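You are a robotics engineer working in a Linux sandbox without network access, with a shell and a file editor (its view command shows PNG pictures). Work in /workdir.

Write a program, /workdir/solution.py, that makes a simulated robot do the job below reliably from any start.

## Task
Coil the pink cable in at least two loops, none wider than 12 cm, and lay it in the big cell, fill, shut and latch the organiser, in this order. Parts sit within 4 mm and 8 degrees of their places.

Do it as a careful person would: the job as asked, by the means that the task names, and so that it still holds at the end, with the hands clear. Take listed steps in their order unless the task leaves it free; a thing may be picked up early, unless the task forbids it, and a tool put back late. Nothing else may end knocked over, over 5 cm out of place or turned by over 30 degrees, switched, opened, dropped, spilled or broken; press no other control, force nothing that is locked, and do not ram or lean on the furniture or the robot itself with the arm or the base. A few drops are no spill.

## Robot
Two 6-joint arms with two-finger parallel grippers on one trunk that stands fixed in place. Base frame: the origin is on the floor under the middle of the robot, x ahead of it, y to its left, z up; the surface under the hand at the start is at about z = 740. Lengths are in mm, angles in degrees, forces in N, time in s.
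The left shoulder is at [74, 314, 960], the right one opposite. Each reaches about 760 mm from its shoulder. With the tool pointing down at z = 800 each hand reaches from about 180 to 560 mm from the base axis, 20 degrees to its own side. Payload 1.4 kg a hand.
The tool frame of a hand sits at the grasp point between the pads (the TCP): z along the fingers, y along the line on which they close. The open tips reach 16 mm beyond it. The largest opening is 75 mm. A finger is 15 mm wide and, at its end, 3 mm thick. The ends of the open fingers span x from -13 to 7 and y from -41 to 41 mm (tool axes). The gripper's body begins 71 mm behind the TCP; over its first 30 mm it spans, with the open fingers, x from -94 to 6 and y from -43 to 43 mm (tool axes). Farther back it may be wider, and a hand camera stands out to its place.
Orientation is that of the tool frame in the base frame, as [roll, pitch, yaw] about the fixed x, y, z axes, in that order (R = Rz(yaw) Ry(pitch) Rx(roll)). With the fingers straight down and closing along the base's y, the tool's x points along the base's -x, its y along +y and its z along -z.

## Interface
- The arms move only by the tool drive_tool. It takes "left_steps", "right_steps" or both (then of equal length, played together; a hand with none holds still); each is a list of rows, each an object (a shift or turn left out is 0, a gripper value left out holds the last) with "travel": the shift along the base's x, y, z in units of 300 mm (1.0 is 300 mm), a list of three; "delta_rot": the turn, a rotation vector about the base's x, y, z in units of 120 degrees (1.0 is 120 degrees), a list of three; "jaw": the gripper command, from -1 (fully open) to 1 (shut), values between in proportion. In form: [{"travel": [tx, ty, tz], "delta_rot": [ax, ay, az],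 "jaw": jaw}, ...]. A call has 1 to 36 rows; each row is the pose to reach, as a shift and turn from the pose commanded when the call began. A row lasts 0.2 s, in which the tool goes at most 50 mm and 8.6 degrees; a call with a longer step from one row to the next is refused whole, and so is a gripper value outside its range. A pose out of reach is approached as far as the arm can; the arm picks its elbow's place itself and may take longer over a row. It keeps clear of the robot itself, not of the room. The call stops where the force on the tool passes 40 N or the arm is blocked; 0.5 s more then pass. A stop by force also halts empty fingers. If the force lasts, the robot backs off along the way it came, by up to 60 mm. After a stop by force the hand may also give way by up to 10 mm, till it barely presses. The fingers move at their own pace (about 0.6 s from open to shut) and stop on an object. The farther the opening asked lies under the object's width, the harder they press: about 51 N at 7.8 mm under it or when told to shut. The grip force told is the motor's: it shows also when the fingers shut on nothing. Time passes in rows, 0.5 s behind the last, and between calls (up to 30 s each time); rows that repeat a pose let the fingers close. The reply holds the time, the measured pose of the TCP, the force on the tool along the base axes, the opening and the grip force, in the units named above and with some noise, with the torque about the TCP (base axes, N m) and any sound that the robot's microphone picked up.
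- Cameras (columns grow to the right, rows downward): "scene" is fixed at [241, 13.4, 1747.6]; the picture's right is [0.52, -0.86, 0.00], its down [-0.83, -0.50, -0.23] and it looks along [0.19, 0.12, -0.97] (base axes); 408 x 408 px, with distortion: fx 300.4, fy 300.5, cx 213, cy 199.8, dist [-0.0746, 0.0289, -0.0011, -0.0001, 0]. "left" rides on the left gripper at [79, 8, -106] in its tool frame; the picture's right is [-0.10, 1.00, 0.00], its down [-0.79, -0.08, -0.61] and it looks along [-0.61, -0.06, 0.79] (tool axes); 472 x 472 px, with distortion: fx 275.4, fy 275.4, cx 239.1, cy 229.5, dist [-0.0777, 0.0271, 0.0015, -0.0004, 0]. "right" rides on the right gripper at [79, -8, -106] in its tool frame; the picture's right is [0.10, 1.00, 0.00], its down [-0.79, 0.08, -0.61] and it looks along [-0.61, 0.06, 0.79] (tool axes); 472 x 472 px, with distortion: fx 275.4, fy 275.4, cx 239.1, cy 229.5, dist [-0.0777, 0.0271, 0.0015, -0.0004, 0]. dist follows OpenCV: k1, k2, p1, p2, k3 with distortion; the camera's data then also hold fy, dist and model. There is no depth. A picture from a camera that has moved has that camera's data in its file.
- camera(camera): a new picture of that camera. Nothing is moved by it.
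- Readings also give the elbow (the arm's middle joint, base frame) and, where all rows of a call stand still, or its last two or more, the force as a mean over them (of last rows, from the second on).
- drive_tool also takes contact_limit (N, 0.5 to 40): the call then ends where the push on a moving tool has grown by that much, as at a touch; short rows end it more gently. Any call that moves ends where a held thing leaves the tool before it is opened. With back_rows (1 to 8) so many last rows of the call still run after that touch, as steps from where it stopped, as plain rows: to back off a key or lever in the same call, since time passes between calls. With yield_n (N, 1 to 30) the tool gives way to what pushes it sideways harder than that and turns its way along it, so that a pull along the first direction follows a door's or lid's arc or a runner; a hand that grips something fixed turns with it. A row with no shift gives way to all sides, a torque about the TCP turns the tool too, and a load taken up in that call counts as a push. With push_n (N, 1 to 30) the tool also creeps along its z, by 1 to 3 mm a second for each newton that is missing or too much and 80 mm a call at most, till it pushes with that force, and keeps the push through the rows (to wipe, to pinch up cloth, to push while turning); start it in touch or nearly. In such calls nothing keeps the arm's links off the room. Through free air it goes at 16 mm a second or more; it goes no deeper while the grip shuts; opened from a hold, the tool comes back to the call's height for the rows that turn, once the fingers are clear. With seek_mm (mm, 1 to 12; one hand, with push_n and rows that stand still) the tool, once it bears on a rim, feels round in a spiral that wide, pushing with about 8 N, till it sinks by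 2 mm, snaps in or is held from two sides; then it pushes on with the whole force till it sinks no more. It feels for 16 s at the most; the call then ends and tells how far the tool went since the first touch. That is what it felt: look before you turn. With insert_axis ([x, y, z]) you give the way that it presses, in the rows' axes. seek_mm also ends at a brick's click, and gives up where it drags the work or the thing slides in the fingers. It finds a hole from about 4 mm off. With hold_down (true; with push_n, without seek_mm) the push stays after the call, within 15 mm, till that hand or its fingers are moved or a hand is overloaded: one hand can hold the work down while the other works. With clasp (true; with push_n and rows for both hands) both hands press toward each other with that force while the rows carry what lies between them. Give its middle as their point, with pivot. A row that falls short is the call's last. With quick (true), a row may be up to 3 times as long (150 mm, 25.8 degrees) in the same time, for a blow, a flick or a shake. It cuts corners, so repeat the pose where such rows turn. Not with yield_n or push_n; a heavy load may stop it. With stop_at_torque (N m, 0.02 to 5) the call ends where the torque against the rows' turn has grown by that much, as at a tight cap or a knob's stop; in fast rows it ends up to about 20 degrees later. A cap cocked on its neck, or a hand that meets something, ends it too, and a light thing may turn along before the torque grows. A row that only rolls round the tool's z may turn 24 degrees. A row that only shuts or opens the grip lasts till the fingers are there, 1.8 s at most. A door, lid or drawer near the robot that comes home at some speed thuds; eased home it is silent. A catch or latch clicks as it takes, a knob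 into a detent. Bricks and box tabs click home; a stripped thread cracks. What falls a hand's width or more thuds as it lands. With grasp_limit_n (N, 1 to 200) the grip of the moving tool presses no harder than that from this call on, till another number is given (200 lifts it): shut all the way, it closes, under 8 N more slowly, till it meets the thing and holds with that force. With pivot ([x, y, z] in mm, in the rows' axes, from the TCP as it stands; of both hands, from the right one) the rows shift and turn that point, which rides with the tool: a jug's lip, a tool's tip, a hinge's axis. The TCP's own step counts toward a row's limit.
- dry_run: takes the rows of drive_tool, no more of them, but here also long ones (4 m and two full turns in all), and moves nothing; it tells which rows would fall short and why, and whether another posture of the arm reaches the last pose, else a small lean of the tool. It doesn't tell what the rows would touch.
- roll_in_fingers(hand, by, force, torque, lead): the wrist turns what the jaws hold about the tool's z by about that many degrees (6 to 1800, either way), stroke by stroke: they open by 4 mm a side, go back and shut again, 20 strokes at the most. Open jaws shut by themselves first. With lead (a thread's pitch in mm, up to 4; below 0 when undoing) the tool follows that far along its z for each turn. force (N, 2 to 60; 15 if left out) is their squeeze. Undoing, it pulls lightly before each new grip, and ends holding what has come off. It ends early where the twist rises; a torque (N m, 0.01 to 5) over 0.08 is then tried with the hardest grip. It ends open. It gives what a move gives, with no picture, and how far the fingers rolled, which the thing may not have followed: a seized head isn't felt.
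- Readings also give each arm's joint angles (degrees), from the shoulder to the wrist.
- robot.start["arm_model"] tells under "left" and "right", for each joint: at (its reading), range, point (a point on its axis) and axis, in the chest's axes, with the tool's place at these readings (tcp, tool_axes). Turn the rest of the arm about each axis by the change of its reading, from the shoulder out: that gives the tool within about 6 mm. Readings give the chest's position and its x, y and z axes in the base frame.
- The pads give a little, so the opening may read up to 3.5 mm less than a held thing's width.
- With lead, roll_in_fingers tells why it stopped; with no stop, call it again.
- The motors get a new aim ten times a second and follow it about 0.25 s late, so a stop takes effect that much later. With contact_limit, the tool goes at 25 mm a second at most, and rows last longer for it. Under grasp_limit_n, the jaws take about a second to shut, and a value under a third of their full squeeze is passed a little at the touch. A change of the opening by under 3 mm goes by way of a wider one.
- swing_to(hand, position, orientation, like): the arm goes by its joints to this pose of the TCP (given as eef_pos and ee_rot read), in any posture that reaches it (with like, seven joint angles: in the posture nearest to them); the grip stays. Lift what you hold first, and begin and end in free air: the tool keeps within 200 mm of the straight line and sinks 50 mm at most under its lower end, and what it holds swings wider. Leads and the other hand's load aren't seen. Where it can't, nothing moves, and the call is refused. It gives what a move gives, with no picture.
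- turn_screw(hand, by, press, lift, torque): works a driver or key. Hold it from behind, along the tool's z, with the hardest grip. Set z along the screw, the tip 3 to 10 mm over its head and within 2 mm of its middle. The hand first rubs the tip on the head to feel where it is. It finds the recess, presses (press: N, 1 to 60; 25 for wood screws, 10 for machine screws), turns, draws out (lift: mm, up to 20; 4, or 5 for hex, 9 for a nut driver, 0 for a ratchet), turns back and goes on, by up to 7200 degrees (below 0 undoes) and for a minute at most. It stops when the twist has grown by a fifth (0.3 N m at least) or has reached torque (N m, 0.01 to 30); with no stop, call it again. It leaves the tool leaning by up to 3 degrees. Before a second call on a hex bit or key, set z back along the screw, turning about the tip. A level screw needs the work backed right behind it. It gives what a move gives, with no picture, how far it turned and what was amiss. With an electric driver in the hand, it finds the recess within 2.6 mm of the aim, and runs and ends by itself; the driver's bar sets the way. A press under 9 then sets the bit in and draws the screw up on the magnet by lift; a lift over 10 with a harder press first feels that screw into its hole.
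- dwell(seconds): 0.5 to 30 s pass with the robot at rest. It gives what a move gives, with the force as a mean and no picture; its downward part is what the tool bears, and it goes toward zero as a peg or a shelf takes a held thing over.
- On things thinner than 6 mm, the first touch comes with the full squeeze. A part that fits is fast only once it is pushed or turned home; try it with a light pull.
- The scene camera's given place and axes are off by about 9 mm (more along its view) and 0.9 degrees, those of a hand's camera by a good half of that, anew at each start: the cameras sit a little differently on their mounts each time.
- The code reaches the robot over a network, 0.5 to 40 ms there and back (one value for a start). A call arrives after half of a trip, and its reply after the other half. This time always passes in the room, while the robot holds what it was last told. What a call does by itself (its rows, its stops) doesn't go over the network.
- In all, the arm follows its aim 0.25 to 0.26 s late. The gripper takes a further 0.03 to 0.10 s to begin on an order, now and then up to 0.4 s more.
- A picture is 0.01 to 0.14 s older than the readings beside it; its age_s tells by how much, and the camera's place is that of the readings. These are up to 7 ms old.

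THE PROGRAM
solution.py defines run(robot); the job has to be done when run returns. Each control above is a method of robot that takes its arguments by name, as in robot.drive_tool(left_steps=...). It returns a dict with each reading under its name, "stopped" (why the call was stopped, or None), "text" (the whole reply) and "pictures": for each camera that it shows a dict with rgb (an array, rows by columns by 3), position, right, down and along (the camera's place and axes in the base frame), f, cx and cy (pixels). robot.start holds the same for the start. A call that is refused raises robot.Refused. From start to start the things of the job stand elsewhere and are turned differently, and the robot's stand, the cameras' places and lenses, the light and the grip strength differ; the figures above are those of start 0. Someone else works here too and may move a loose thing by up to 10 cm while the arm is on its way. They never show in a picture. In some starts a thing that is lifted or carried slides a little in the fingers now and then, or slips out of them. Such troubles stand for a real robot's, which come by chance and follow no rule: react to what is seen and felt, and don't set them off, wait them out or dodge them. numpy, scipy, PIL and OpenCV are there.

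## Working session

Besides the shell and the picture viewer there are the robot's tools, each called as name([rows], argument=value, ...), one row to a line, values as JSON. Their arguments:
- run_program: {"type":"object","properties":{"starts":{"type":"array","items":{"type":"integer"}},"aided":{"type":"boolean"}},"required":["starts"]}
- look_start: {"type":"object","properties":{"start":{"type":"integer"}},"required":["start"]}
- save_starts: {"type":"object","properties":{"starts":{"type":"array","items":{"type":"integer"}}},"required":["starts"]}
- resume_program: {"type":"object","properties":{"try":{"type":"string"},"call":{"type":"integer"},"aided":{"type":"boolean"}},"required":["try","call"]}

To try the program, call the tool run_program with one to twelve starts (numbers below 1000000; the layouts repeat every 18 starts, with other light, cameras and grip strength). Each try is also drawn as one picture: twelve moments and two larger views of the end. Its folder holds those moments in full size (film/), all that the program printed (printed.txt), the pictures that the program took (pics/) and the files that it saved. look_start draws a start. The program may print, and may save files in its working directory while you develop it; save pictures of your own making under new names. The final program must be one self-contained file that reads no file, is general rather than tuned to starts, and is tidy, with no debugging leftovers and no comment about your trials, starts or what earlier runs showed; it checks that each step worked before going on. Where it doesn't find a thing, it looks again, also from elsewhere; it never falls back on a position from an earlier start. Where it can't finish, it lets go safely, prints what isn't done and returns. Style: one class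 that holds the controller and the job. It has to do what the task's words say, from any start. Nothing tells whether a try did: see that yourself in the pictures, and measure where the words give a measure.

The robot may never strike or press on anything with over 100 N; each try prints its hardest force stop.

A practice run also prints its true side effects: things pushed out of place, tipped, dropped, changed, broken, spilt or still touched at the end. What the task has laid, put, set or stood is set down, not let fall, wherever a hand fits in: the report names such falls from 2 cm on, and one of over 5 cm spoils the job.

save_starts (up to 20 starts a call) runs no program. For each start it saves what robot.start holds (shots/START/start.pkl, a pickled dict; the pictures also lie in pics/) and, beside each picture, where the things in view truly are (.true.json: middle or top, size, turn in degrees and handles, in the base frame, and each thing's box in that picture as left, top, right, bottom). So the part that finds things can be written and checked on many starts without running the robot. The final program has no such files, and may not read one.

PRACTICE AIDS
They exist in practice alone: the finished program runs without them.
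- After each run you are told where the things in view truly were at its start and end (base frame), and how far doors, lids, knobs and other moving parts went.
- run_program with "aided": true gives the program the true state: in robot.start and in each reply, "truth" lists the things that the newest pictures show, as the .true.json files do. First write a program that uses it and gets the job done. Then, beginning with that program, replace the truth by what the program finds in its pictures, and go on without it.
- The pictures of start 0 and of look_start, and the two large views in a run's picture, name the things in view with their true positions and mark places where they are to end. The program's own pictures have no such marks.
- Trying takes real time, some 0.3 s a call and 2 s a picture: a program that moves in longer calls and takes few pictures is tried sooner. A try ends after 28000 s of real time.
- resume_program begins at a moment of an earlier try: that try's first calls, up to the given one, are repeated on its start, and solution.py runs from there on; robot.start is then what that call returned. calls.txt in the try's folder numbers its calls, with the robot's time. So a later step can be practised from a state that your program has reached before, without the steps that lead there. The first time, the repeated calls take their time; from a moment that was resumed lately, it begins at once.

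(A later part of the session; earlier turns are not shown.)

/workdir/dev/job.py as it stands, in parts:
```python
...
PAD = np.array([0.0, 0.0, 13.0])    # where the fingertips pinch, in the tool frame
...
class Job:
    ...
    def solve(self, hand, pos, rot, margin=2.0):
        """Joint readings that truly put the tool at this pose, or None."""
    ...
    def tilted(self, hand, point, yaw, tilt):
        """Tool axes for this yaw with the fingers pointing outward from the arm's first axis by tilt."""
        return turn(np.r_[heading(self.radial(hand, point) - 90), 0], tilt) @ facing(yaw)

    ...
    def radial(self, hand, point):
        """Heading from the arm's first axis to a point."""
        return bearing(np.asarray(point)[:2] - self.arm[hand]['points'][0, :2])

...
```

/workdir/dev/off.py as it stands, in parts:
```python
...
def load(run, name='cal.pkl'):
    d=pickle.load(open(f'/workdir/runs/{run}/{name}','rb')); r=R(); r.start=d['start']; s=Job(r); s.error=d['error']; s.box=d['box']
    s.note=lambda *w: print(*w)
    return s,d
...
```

View /workdir/v/a.png

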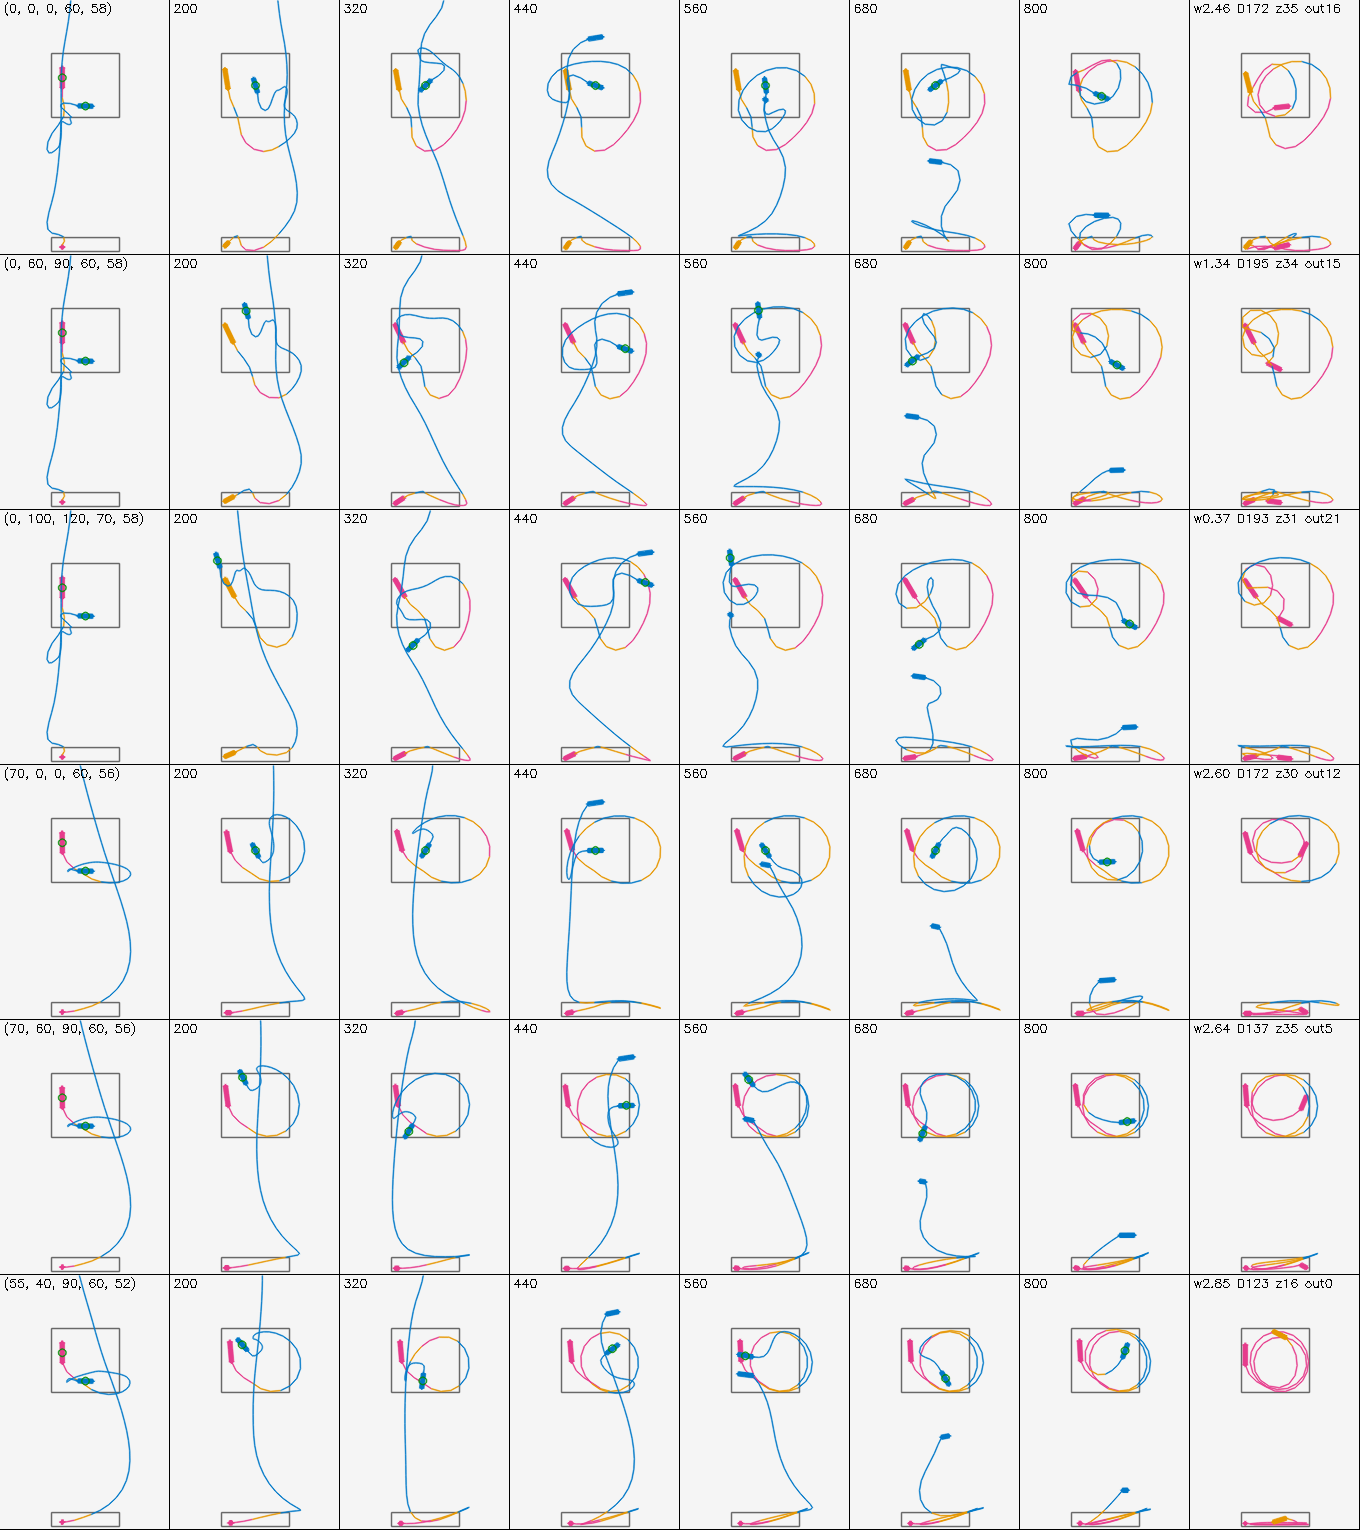

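```bash
cd /workdir
cat > dev/ik1.py <<'E'
from off import *
s,d=load('036_start13')
for h,P in (('left',[(330,-80),(363,90),(240,-90),(420,145),(420,-90)]),('right',[(363,90),(420,145),(240,-90),(350,-250)])):
  for p in P:
    row=[]
    for z in (760,900,1000,1100,1200,1300,1380):
        out='--'
        for tilt in range(0,115,5):
            pt=np.array([*p,z],float); r=s.radial(h,pt)
            if all(s.solve(h,pt-s.tilted(h,pt,r+y,tilt)@PAD,s.tilted(h,pt,r+y,tilt),4) is not None for y in (-108,0,108)): out=tilt;break
        row.append(out)
    print(h,p,row)
E
cd dev && python ik1.py
```

```text
left (330, -80) [0, 5, 20, 35, 55, 75, 90]
left (363, 90) [0, 0, 10, 25, 45, 65, 85]
left (240, -90) [0, 0, 15, 30, 50, 70, 85]
left (420, 145) [0, 0, 10, 30, 45, 65, 85]
left (420, -90) [10, 20, 30, 45, 60, 80, 95]
right (363, 90) [5, 10, 25, 40, 55, 75, 90]
right (420, 145) [20, 30, 40, 50, 65, 85, 100]
right (240, -90) [0, 0, 0, 25, 45, 65, 80]
right (350, -250) [0, 0, 0, 25, 45, 65, 80]
```

```bash
cd /workdir; ls dev; wc -l dev/*.py
```

```text
base.py
cal1.py
cal2.py
cam.py
chk.py
ctrace.py
hook.py
ik1.py
job.py
job_kink.py
kin.py
mk.sh
mont.py
off.py
org.py
plan.py
rod.py
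sim_lay.py
sim_low.py
sum.sh
t_air.py
t_air2.py
t_draw.py
t_dry.py
t_grip.py
t_pb.py
t_roll.py
t_see.py
t_slot.py
tiles.sh
    56 dev/base.py
    19 dev/cal1.py
    23 dev/cal2.py
    17 dev/cam.py
     8 dev/chk.py
    15 dev/ctrace.py
    12 dev/hook.py
    12 dev/ik1.py
   652 dev/job.py
   713 dev/job_kink.py
    29 dev/kin.py
     9 dev/mont.py
    26 dev/off.py
    71 dev/org.py
    36 dev/plan.py
   100 dev/rod.py
    42 dev/sim_lay.py
    19 dev/sim_low.py
    48 dev/t_air.py
    52 dev/t_air2.py
    49 dev/t_draw.py
    15 dev/t_dry.py
    23 dev/t_grip.py
    84 dev/t_pb.py
    32 dev/t_roll.py
    18 dev/t_see.py
    74 dev/t_slot.py
  2254 total
```

```bash
cd /workdir; cat dev/job.py
```

```text
"""Coil the pink cable, pack the cable organiser, shut it and latch it."""
from itertools import product

import cv2
import numpy as np
from scipy import ndimage as ndi
from scipy.spatial.transform import Rotation

HANDS = ('left', 'right')
SIDE = {'left': 1, 'right': -1}
JOINTS = [0, 1, 3, 4, 5, 6]         # the joints that move, among the seven readings
TABLE = 740.0
RIM = 767.0                         # top of the organiser's walls
TIP = 16.0                          # the fingertips reach this far beyond the TCP
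CAMERA = np.array([79.0, 0.0, -106.0])
HINGE = 66.0                        # behind the middle of the big cell
LID_OPEN = 188.4
PAD = np.array([0.0, 0.0, 13.0])    # where the fingertips pinch, in the tool frame
TAUT = 786.0                        # height of the taut cable, clear of the organiser


def turn(axis, degrees):
    """Rotation matrix about 'x', 'y', 'z' or a unit vector."""
    axis = np.eye(3)['xyz'.index(axis)] if isinstance(axis, str) else np.asarray(axis, float)
    x, y, z = axis
    cross = np.array([[0, -z, y], [z, 0, -x], [-y, x, 0]])
    angle = np.radians(degrees)
    return np.eye(3) + np.sin(angle) * cross + (1 - np.cos(angle)) * cross @ cross


def spin(vector):
    """Rotation matrix of a rotation vector in degrees."""
    return Rotation.from_rotvec(vector, degrees=True).as_matrix()


def twist(matrix):
    """Rotation vector, in degrees, of a rotation matrix."""
    return Rotation.from_matrix(matrix).as_rotvec(degrees=True)


def facing(yaw, lean=0.0, roll=0.0):
    """Tool axes with the fingers down, the camera behind them as seen along yaw, and the tips leaning ahead."""
    return turn('z', yaw) @ turn('y', -lean) @ turn('x', roll) @ np.diag([-1.0, 1.0, -1.0])


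def heading(degrees):
    return np.array([np.cos(np.radians(degrees)), np.sin(np.radians(degrees))])


def bearing(vector):
    return np.degrees(np.arctan2(vector[1], vector[0]))


def wrap(degrees):
    return (degrees + 180.0) % 360.0 - 180.0


def lid_point(along, depth, angle=LID_OPEN):
    """(back, height) of a point of the lid, `along` from the hinge and `depth` outside its rim."""
    c, s = heading(angle)
    return HINGE - along * c + depth * s, RIM + along * s + depth * c


def organiser_lines():
    """Bright lines of the open organiser as (left, back, height) from the middle of the big cell."""
    def frame(right, left, near, far):
        near, far = np.array(near, float), np.array(far, float)
        trim = 4 * (far - near) / np.linalg.norm(far - near)
        return [((right + 4, *near), (left - 4, *near)), ((right + 4, *far), (left - 4, *far)),
                ((right, *(near + trim)), (right, *(far - trim))), ((left, *(near + trim)), (left, *(far - trim)))]
    lines = frame(-67, 133.5, (-63, RIM), (63, RIM))
    lines += [((66.9, -61, 766.2), (66.9, 61, 766.2)), ((69, 0, 766.2), (131.5, 0, 766.2))]
    lines += frame(-54.9, 121.6, (-50.6, 741.2), (50.6, 741.2))
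    lines += frame(-67, 133.2, lid_point(2.2, 0.9), lid_point(127.4, 0.9))
    lines += frame(-54.9, 121.6, lid_point(12.5, 7), lid_point(116.5, 7))
    return np.array(lines, float)


LINES = organiser_lines()
RIM_LINES, BODY_LINES = 6, 10       # how many of the lines belong to the rim, and to the body


class Job:
    """The controller of the two arms and the job that they do."""

    class Failed(Exception):
        """A step could not be finished."""

    def __init__(self, robot):
        self.robot = robot
        self.reply = robot.start
        chest = np.array(robot.start['chest position'], float)
        self.arm = {}
        for hand in HANDS:
            model = robot.start['arm_model'][hand]
            axes = np.array(model['axis'], float)[JOINTS]
            self.arm[hand] = dict(
                at=np.array(model['at'], float)[JOINTS], range=np.array(model['range'], float)[JOINTS],
                points=np.array(model['point'], float)[JOINTS] + chest,
                axes=axes / np.linalg.norm(axes, axis=1)[:, None], tcp=np.array(model['tcp'], float) + chest,
                tool=Rotation.from_matrix(np.array(model['tool_axes'], float).T).as_matrix())
        self.error = {hand: np.zeros(12) for hand in HANDS}     # joint offsets; camera shift and turn on its mount
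        self.command = {hand: self.reading(hand) for hand in HANDS}
        self.target = dict(self.command)
        self.level = {hand: 0.0 for hand in HANDS}              # how much higher than reckoned the tips touch
        self.bench = None                                       # where the pink cable is coiled
        self.box = None                                         # x, y of the big cell and the heading of its back

    # ---------------------------------------------------------------- kinematics

    def chain(self, hand, angles):
        """Tool pose at these joint angles, with a point on each joint's axis and that axis."""
        arm = self.arm[hand]
        rot, shift, points, axes = np.eye(3), np.zeros(3), [], []
        for point, axis, change in zip(arm['points'], arm['axes'], angles - arm['at']):
            points.append(rot @ point + shift)
            axes.append(rot @ axis)
            step = turn(axis, change)
            shift = rot @ (point - step @ point) + shift
            rot = rot @ step
        return rot @ arm['tcp'] + shift, rot @ arm['tool'], np.array(points), np.array(axes)

    def solve(self, hand, pos, rot, margin=2.0):
        """Joint readings that truly put the tool at this pose, or None."""
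        arm, offset = self.arm[hand], self.error[hand][:6]
        low, high = arm['range'][:, 0] + margin, arm['range'][:, 1] - margin
        base = bearing(pos[:2] - arm['points'][0, :2]) * arm['axes'][0, 2]
        wrist = wrap(bearing(-rot[:2, 0]) - base * arm['axes'][0, 2]) * np.sign(arm['axes'][5, 2])
        angles = np.clip([base, 25, 95, 55, 90, wrist], low, high)
        for _ in range(50):
            p, r, points, axes = self.chain(hand, angles + offset)
            miss = np.r_[pos - p, np.radians(twist(rot @ r.T)) * 150]
            size = np.linalg.norm(miss)
            if size < 0.1:
                return angles
            jac = np.vstack([np.cross(axes, p - points).T, axes.T * 150])
            step = np.linalg.solve(jac.T @ jac + 25 * np.eye(6), jac.T @ miss * min(1, 100 / size))
            angles = np.clip(angles + np.degrees(step), low, high)
        return None

    def reachable(self, hand, pos, rot, margin=4.0):
        """Whether the arm reaches this pose with the hand clear of the robot's platform."""
        parts = pos + np.array([CAMERA, CAMERA + [15, 0, -20], [-94, 43, -85], [-94, -43, -85], [0, 43, -85],
                                [0, -43, -85], [-120, 0, -150]]) @ rot.T
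        if np.any((parts[:, 0] < 188) & (parts[:, 2] < 915)):
            return False
        return self.solve(hand, np.asarray(pos, float), rot, margin) is not None

    def angles(self, hand):
        return np.array(self.reply[hand + '_joint angles'], float)[JOINTS]

    def reading(self, hand):
        return (np.array(self.reply[hand + '_eef_pos'], float),
                Rotation.from_euler('xyz', self.reply[hand + '_ee_rot'], degrees=True).as_matrix())

    def corrected(self, hand, angles, pos, rot):
        """Where something on the hand truly is that is read at this pose."""
        p0, r0, _, _ = self.chain(hand, angles)
        p1, r1, _, _ = self.chain(hand, angles + self.error[hand][:6])
        fix = r1 @ r0.T
        return p1 + fix @ (pos - p0), fix @ rot

    def pose(self, hand):
        return self.corrected(hand, self.angles(hand), *self.reading(hand))

    def opening(self, hand):
        return self.reply[hand + '_grip_width']

    # ---------------------------------------------------------------- motion

    def swivel(self, hand, angles):
        """How far the first and the last joint together turn a hand about the vertical."""
        signs = np.sign(self.arm[hand]['axes'][:, 2])
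        return angles[0] * signs[0] + angles[5] * signs[5]

    def path(self, hand, start, pos, rot, step, angle):
        """Rows needed, course and end of the straight way from a commanded (place, axes, joints) to a true pose."""
        angles = self.solve(hand, pos, rot, 0.5)
        if angles is None:
            raise self.Failed(f'the {hand} hand cannot reach {np.round(pos)}')
        (p0, r0, before), (p1, r1, _, _) = start, self.chain(hand, angles)
        total = r1 @ r0.T
        yaw = bearing([total[0, 0] + total[1, 1], total[1, 0] - total[0, 1]])
        wanted = self.swivel(hand, angles) - self.swivel(hand, before)
        yaw = wanted + wrap(yaw - wanted)       # the way round that the wrist's range allows
        tilt = twist(turn('z', -yaw) @ total)
        swing = np.hypot(abs(yaw) + abs(tilt[2]), np.linalg.norm(tilt[:2]))
        return (int(np.ceil(max(np.linalg.norm(p1 - p0) / step, swing / angle, 1))),
                lambda share: (p0 + (p1 - p0) * share, turn('z', yaw * share) @ spin(tilt * share) @ r0), (p1, r1, angles))

    def drive(self, *goals, step=45.0, angle=8.3, jaw=None, hold=0, **options):
        """Take the hands in straight lines through true poses {hand: (position, axes[, opening])}; False if short."""
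        last = {hand: (*self.command[hand], self.angles(hand)) for hand in goals[0]}
        poses = []
        for goal in goals:
            paths = {hand: self.path(hand, last[hand], np.array(aim[0], float), aim[1], step, angle)
                     for hand, aim in goal.items()}
            count = max(path[0] for path in paths.values())
            poses += [{hand: (*path[1]((k + 1) / count), (*goal[hand], jaw)[2]) for hand, path in paths.items()}
                      for k in range(count)]
            last = {hand: path[2] for hand, path in paths.items()}
        self.target.update({hand: (np.array(aim[0], float), aim[1]) for hand, aim in goals[-1].items()})
        poses += poses[-1:] * hold
        for part in np.array_split(np.array(poses), (len(poses) + 21) // 22):
            rows = {}
            for hand in last:
                p0, r0 = self.command[hand]
                rows[hand + '_steps'] = [
                    dict(travel=list((p - p0) / 300), delta_rot=list(twist(r @ r0.T) / 120),
                         **({} if width is None else {'jaw': float(np.clip(1 - width / 37.5, -1, 1))}))
                    for p, r, width in (pose[hand] for pose in part)]
                self.command[hand] = part[-1][hand][:2]
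            self.reply = self.robot.drive_tool(**rows, **options)
            behind = max(np.linalg.norm(self.reading(hand)[0] - self.command[hand][0]) for hand in last)
            if self.reply['stopped'] or 'out of reach' in self.reply['text'] or behind > 45:
                self.note('short:', round(behind), [l for l in self.reply['text'].split('\n') if not l.startswith(('left_', 'right_', 'chest', 't:'))])
                for hand in last:
                    self.command[hand], self.target[hand] = self.reading(hand), self.pose(hand)
                return False
        return True

    def move(self, hand, pos=None, rot=None, **options):
        pos = self.target[hand][0] if pos is None else pos
        rot = self.target[hand][1] if rot is None else rot
        return self.drive({hand: (pos, rot)}, **options)

    def grip(self, hand, width, hold=0, **options):
        """Open to this width; 0 shuts the fingers with their full squeeze."""
        return self.move(hand, jaw=width, hold=hold, **options)

    def park(self, hand):
        """Take a hand up and out to its own side."""
        pos, rot = self.pose(hand)
        if pos[2] < 880:
            self.rise(hand, 890)
        self.move(hand, [280, 440 * SIDE[hand], 950], facing(10 * SIDE[hand]))

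    def rise(self, hand, height):
        """Go straight up, as near to this height as the arm reaches."""
        pos, rot = self.target[hand]
        for z in np.arange(height, pos[2], -15.0):
            if self.solve(hand, np.r_[pos[:2], z], rot) is not None:
                return self.move(hand, np.r_[pos[:2], z])
        return False

    def tip(self, hand):
        pos, rot = self.pose(hand)
        return pos + rot @ PAD

    def tilted(self, hand, point, yaw, tilt):
        """Tool axes for this yaw with the fingers pointing outward from the arm's first axis by tilt."""
        return turn(np.r_[heading(self.radial(hand, point) - 90), 0], tilt) @ facing(yaw)

    def resting(self, hand, point, rot, width, surface):
        """Place of the TCP with the pads round a point and the lowest corner of the fingers on a surface."""
        low = TIP * -rot[2, 2] + 6 * abs(rot[2, 0]) + width / 2 * abs(rot[2, 1])
        return np.r_[np.asarray(point)[:2] - (rot @ PAD)[:2], surface + low + self.level[hand]]

    def stance(self, hand, point, yaw, surface=TABLE, clear=60.0):
        """The most upright tool axes, near this yaw, that reach a point and keep the wrist off what stands behind."""
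        for lean, aside in sorted(product((0, 10, 20, 30, 38, 46), (0, -12, 12, -24, 24, -36, 36)),
                                  key=lambda option: option[0] + 1.5 * abs(option[1])):
            outward = np.sign(np.cos(np.radians(yaw + aside - self.radial(hand, point))))
            rot = facing(yaw + aside, lean * outward)
            pos = self.resting(hand, point, rot, 0, surface)
            front = (pos + np.array([[-130, 0, -130], [-94, 43, -71], [-94, -43, -71], CAMERA]) @ rot.T)[:, 0].max()
            if front < max(570, point[0] + 45) and all(self.reachable(hand, pos + [0, 0, up], rot) for up in (-8, clear)):
                return rot
        return None

    def pinch(self, hand, point, rot, width, surface=TABLE):
        """Set the open fingertips lightly on the surface round a point and shut them; gives the opening."""
        pos = self.resting(hand, point, rot, width, surface)
        self.move(hand, pos + [0, 0, 45], rot, jaw=width)
        self.move(hand, pos + [0, 0, 9], step=20)
        lag = np.clip(self.pose(hand)[0] - self.target[hand][0], -8, 8)
        for deeper in (4, 8, 12):
            self.move(hand, pos - lag - [0, 0, deeper], step=5, hold=1)
            above = self.pose(hand)[0][2] - pos[2]
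            if above + deeper > 2.0:
                break
        self.note('pinch', hand, np.round(point), width, 'lag', lag, 'err', self.pose(hand)[0] - pos, deeper, self.reply[hand + '_ft_force'])
        self.level[hand] += np.clip(above, -4, 1)
        self.move(hand, pos - lag + [0, 0, min(above, 1) - 2], jaw=0, hold=3)
        return self.opening(hand)

    def note(self, *words):
        print(round(self.reply['t'], 1), *words, file=open('log.txt', 'a'))

    # ---------------------------------------------------------------- pictures

    def picture(self, hand):
        """A picture of a hand's camera with the joint readings that go with it."""
        self.reply = {**self.reply, **self.robot.camera(camera=hand)}
        shot = self.reply['pictures'][hand]
        rgb = np.asarray(shot['rgb'], np.float32)
< truncated lines 297-394 >
...))
        offsets = offsets[6:-6]
        peak = (ridge * np.exp(-0.5 * (offsets / reach) ** 2)).argmax(1)
        inner = np.clip(peak, 1, len(offsets) - 2)
        before, top, after = (ridge[np.arange(len(ridge)), inner + k] for k in (-1, 0, 1))
        offset = offsets[inner] + np.clip(0.25 * (before - after) / np.minimum(before - 2 * top + after, -1e-6), -.5, .5)
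        good = (top > 0.04) & (peak == inner)
        return points[good], (pixels + offset[:, None] * normal)[good], normal[good]

    def edge_terms(self, view, box, found):
        """Distances of found edges from the model's, and their slopes for the arm's errors and the box's pose."""
        points, pixels, normal = found
        hand, (pos, rot) = view['hand'], self.camera(view)
        world = self.placed(points, box)
        now = self.project(view, world, (pos, rot))
        slope = np.stack([((self.project(view, world + 0.1 * e, (pos, rot)) - now) * normal).sum(1) / 0.1
                          for e in np.eye(3)], 1)
        _, tool, pivots, axes = self.chain(hand, view['angles'] + self.error[hand][:6])

        def about(pivot, axis):
            return np.radians((np.cross(axis, world - pivot) * slope).sum(1))
        arm = np.c_[np.transpose([-about(p, a) for p, a in zip(pivots, axes)]), -slope @ tool,
                    np.transpose([-about(pos, a) for a in tool.T])]
        return ((pixels - now) * normal).sum(1), arm, np.c_[slope[:, :2], about(np.r_[box[:2], 0], [0, 0, 1])]

    def fingertips(self, views):
        """Pixels of the two open fingertips, which stand dark in all the views of one hand."""
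        grey = np.median([view['rgb'].mean(2) / np.median(view['rgb'][:200]) for view in views], 0)
        found = []
        for x, y in np.round(self.tip_pixels(views[0])).astype(int):
            patch = ndi.gaussian_filter(grey[y - 40:y + 60, x - 45:x + 45], 0.7)
            level = (np.percentile(patch[-25:], 25) + np.median(patch[:25])) / 2
            labels = ndi.label(ndi.binary_opening(patch < level, np.ones((2, 2))))[0]
            rows, cols = np.nonzero(labels == np.bincount(labels[-1], minlength=2)[1:].argmax() + 1)
            found.append([cols[rows < rows.min() + 3].mean() + x - 45, rows.min() + y - 40.5])
        return np.array(found)

    def tip_pixels(self, view):
        """Where the open fingertips should show in a view."""
        pos, rot = self.corrected(view['hand'], view['angles'], *view['tool'])
        return self.project(view, pos + np.array([[6, -39, 15.5], [6, 39, 15.5]]) @ rot.T)

    def tip_terms(self, view, found):
        """Distances of the found fingertips from the model's, and their slopes for the camera's mount."""
        error, now, slopes = self.error[view['hand']], self.tip_pixels(view), []
        for k in range(6, 12):
            error[k] += 0.01
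            slopes.append((self.tip_pixels(view) - now).ravel() / 0.01)
            error[k] -= 0.01
        return (found - now).ravel(), np.transpose(slopes)

    def calibrate(self, views):
        """Fit both arms' joint offsets and camera mounts, and the organiser's pose, to its lines in the views."""
        self.box = np.median([view['box'] for view in views], 0)
        prior = np.r_[np.tile([2.0] * 5 + [3.0] + [3.5] * 3 + [0.5] * 3, 2), 100, 100, 100] ** -2.0
        own = [[view for view in views if view['hand'] == hand] for hand in HANDS]
        tips = [self.fingertips(some) for some in own]
        for first, (count, reach) in enumerate(((RIM_LINES, 6), (RIM_LINES, 8), (RIM_LINES, 5), (None, 5), (None, 3.5),
                                                (None, 2.5), (None, 2.5))):
            found = [self.edges(view, self.box if first else view['box'], LINES[:count], reach) for view in views]
            for scale in (4, 1, 0.4) if first else (100, 10, 3, 1):
                normal = np.diag(prior)
                pull = -prior * np.r_[self.error['left'], self.error['right'], 0, 0, 0]
                for view, edges in zip(views, found):
                    miss, arm, box = self.edge_terms(view, self.box, edges)
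                    jac = np.zeros((len(miss), 27))
                    jac[:, 12 * HANDS.index(view['hand']):][:, :12], jac[:, 24:] = arm, box
                    weighted = jac.T * 0.25 / (1 + (miss / (scale * reach / 2)) ** 2)
                    normal, pull = normal + weighted @ jac, pull + weighted @ miss
                    view['fit'] = int((np.abs(miss) < 1).sum())
                for k, (some, seen) in enumerate(zip(own, tips)):
                    (miss, jac), mount = self.tip_terms(some[0], seen), slice(12 * k + 6, 12 * k + 12)
                    if abs(miss[1] - miss[3]) < 5:
                        normal[mount, mount] += 10 * jac.T @ jac
                        pull[mount] += 10 * jac.T @ miss
                step = np.linalg.solve(normal, pull)
                self.error = {hand: self.error[hand] + step[12 * k:12 * k + 12] for k, hand in enumerate(HANDS)}
                self.box = self.box + step[24:]

    def survey(self):
        """Find the organiser and calibrate both arms on it."""
        for hand in sorted(HANDS, key=lambda h: -SIDE[h] * self.pose(h)[0][1]):
            self.park(hand)
        views, box = [], None
        for hand in HANDS:
            side = SIDE[hand]
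            for point in ((340, 70), (340, -60), (340, 200), (450, 50)) if box is None else ():
                view = self.look(hand, point, lean=10, height=960)
                score, found = self.spot_box(view) if view else (0, None)
                if score > 20:
                    box = found
                    break
            if box is None:
                self.park(hand)
                continue
            middle = self.placed([30, 25, TABLE], box)
            for swing, lean, roll, height in ((70, 0, 0, 930), (45, 20, 0, 940), (20, 0, 18, 890), (0, 0, 0, 870),
                                              (-10, 25, 0, 900), (-45, 0, -12, 910), (-70, 0, 0, 930)):
                view = self.look(hand, middle, yaw=self.radial(hand, middle) + side * swing, lean=lean,
                                 roll=side * roll, height=height)
                if view:
                    score, view['box'] = self.spot_box(view, box[:2], 60, box[2] + np.arange(-14, 15, 2.0))
                    view['score'] = round(score)
                    if score > 14:
                        views.append(view)
            self.park(hand)
        if any(sum(view['hand'] == hand for view in views) < 3 for hand in HANDS):
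            raise self.Failed('the organiser was not found')
        self.calibrate(views)
        self.target = {hand: self.pose(hand) for hand in HANDS}
        self.note('box', self.box, [(view['score'], view['fit']) for view in views], *self.error.values())
        return views

    # ---------------------------------------------------------------- the pink cable

    @staticmethod
    def pink(view):
        r, g, b = view['rgb'].transpose(2, 0, 1)
        return 3 * (r + 0.5 * b - 1.5 * g) / (r + g + b + 30)

    def pink_map(self, view, centre, half, height=TABLE + 3):
        """How pink the table is round a place, one cell a millimetre; not a number where the view misses it."""
        return self.overhead(view, self.pink(view), np.asarray(centre, float), half, height, fill=np.nan)

    def plugs(self, view, centre, half):
        """The pink plugs in a view, widest first, as (middle of the body, heading that it points to, width)."""
        top = self.pink_map(view, centre, half, TABLE + 5)
        mask = np.nan_to_num(top) > max(0.3, 0.55 * np.percentile(top[top > 0.3], 90) if np.any(top > 0.3) else 1)
        depth = ndi.distance_transform_edt(mask)
        labels, count = ndi.label(ndi.gaussian_filter(depth, 1.0) > 3.7)
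        cells, found = np.argwhere(mask), []
        for label in range(1, count + 1):
            core = np.argwhere(labels == label)
            middle = np.average(core, 0, depth[labels == label] ** 2)
            offsets = cells - middle
            reach = np.linalg.norm(offsets, axis=1)
            neck = offsets[(reach > 15) & (reach < 21)]
            width = 2 * depth[labels == label].max() - 1
            unseen = np.isnan(top[tuple(slice(max(int(c) - 18, 0), int(c) + 19) for c in middle)]).any()
            if len(neck) > 3 and not unseen and np.linalg.norm(neck.mean(0)) > 13 and width < 24:
                found.append((np.asarray(centre)[:2] + middle - half, bearing(-neck.mean(0)), width))
        return sorted(found, key=lambda plug: -plug[2])

    def find_plug(self, hand, places, wanted):
        """Look at one place after another till a plug is seen that passes a test."""
        for place in places:
            view = self.look(hand, place, yaw=0.6 * self.radial(hand, place), lean=10, height=950)
            for plug in self.plugs(view, place, 220) if view else ():
                if wanted(plug):
                    return plug
        return None

    def take_plug(self, hand, plug, flip=0.0, surface=TABLE):
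        """Grip a plug by its body, after a closer look; gives the heading of the plug relative to the hand."""
        point, pointing, width = plug
        rot = self.stance(hand, point, pointing + flip, surface)
        if rot is None:
            return False
        view = self.look(hand, point, yaw=bearing(-rot[:2, 0]), height=870)
        near = [seen for seen in (self.plugs(view, point, 130) if view else []) if abs(seen[2] - width) < 3.5]
        self.note('plug', hand, plug, near)
        if not near:
            return False
        point, pointing, _ = min(near, key=lambda seen: np.linalg.norm(seen[0] - point))
        rot = self.stance(hand, point, pointing + flip, surface)
        if rot is None:
            return False
        if surface > TABLE:
            self.move(hand, self.resting(hand, point, rot, 40, RIM + 40), rot)
        held = 8 < self.pinch(hand, point, rot, 40, surface) < 18
        self.note('held', self.opening(hand))
        if not held:
            self.grip(hand, 40)
        self.move(hand, self.target[hand][0] + [0, 0, 60])
        return held and self.opening(hand) > 4

    def hand_over(self):
        """The right hand lays the wide plug in the big cell and the left takes it from there."""
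        places = [(470, -200), (480, -360), (480, -60), (560, -200), (350, -250), (350, -420)]
        plug = self.find_plug('right', places, lambda plug: plug[2] > 14.5)
        if plug is None or not self.take_plug('right', plug):
            return False
        pointing = 95 - 0.2 * self.box[1]
        spot = self.box[:2] + 12 * heading(pointing)
        for tilt in (0, 10, 20, 30, 40):
            rot = self.tilted('right', spot, pointing, tilt)
            pos = self.resting('right', spot, rot, 32, TABLE + 8)
            if self.reachable('right', pos + [0, 0, 70], rot):
                break
        self.move('right', [min(self.target['right'][0][0], 420), self.target['right'][0][1], 840])
        self.move('right', pos + [0, 0, 70], rot)
        self.move('right', pos, step=25)
        self.grip('right', 32)
        self.move('right', pos + [0, 0, 70])
        self.park('right')
        plug = self.find_plug('left', [spot], lambda plug: np.linalg.norm(plug[0] - spot) < 70)
        return plug is not None and self.take_plug('left', plug, 180, TABLE + 2)

    def anchor(self, point, yaw, least=0.0):
        """Pose of the left hand, leaning outward by at least so much, that holds the end of the cable at a point."""
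        point = np.asarray(point, float)
        for tilt in np.arange(least, 75, 4.0):
            rot = self.tilted('left', point, max(yaw, self.radial('left', point) - 105), tilt)
            if self.solve('left', point - rot @ PAD, rot, 8) is not None:
                break
        return point - rot @ PAD, rot

    def span(self):
        return np.linalg.norm(self.tip('left') - self.tip('right'))

    @staticmethod
    def follow(top, cell, course, length, leeway=50):
        """Cells, 2 mm apart, of the strand that leaves a cell of a pink map on about this course."""
        score = ndi.gaussian_filter(np.clip(np.nan_to_num(top), 0, 0.9), 0.8)
        cell, cells, ahead = np.array(cell, float), [], np.arange(2, 13, 2.0)
        while 2 * len(cells) < length:
            swings = np.arange(-30, 31, 3.0) if cells else np.arange(-leeway, leeway + 1, 3.0)
            rays = cell[:, None, None] + heading(course + swings)[:, :, None] * ahead
            fit = ndi.map_coordinates(score, rays, order=1).mean(1)
            best = (fit - (0.003 if cells else 0.001) * np.abs(swings)).argmax()
            if fit[best] < 0.35:
                break
            course += swings[best]
            cell = cell + 2 * heading(course)
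            cells.append(cell)
        return np.reshape(cells, (-1, 2))

    def trailing(self, view, reach):
        """Place and heading of the cable where it is this far from the plug in the left hand."""
        held, half = self.tip('left'), 220
        eye = self.camera(view)[0]
        top = self.pink_map(view, held[:2], half, held[2] - 5)
        offsets = np.argwhere(np.nan_to_num(top) > 0.45) - half
        ahead = -self.pose('left')[1][:2, 0]
        offsets = offsets[(np.linalg.norm(offsets, axis=1) > 38) & (offsets @ ahead > 0)]
        if not len(offsets):
            return None
        first = offsets[np.linalg.norm(offsets - 30 * ahead, axis=1).argmin()]
        cells = self.follow(top, first + half, bearing(first), 2 * reach, 70)
        self.show(view, held[:2], half, cells, height=held[2] - 5)
        points = eye[:2] + (cells - half + held[:2] - eye[:2]) * (eye[2] - TABLE - 6) / (eye[2] - held[2] + 5)
        far = np.flatnonzero(np.linalg.norm(points - held[:2], axis=1) > reach)
        if not len(far):
            return None
        return points[far[0]], bearing(points[min(far[0] + 4, len(points) - 1)] - points[far[0] - 4])

    def snap(self):
        pass

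    def show(self, view, centre, half, strand=(), cell=None, yaw=0, width=0, height=TABLE + 3):
        im = np.uint8(np.clip(self.overhead(view, view['rgb'][..., ::-1].copy(), centre, half, height) * 1.3, 0, 255))
        for p in strand[::2]: cv2.circle(im, (int(p[1]), int(p[0])), 0, (255, 255, 0), -1)
        for sg in (-1, 1) if cell is not None else ():
            a, b = (cell + sg * (width + 3) / 2 * heading(yaw + 90) + k * heading(yaw) for k in (-6, 6))
            cv2.line(im, (int(a[1]), int(a[0])), (int(b[1]), int(b[0])), (0, 255, 0), 2)
        self.kept = getattr(self, 'kept', []) + [self.pink_map(view, centre, half).astype(np.float16)]; pickle.dump(self.kept, open('maps.pkl', 'wb'))
        self.tiles = getattr(self, 'tiles', []) + [cv2.resize(im[::-1, ::-1], (241, 241), interpolation=cv2.INTER_AREA)]
        tiles = self.tiles + [np.zeros_like(self.tiles[0])] * (-len(self.tiles) % 7)
        cv2.imwrite('tiles.png', np.vstack([np.hstack(tiles[k:k + 7]) for k in range(0, len(tiles), 7)]))
```

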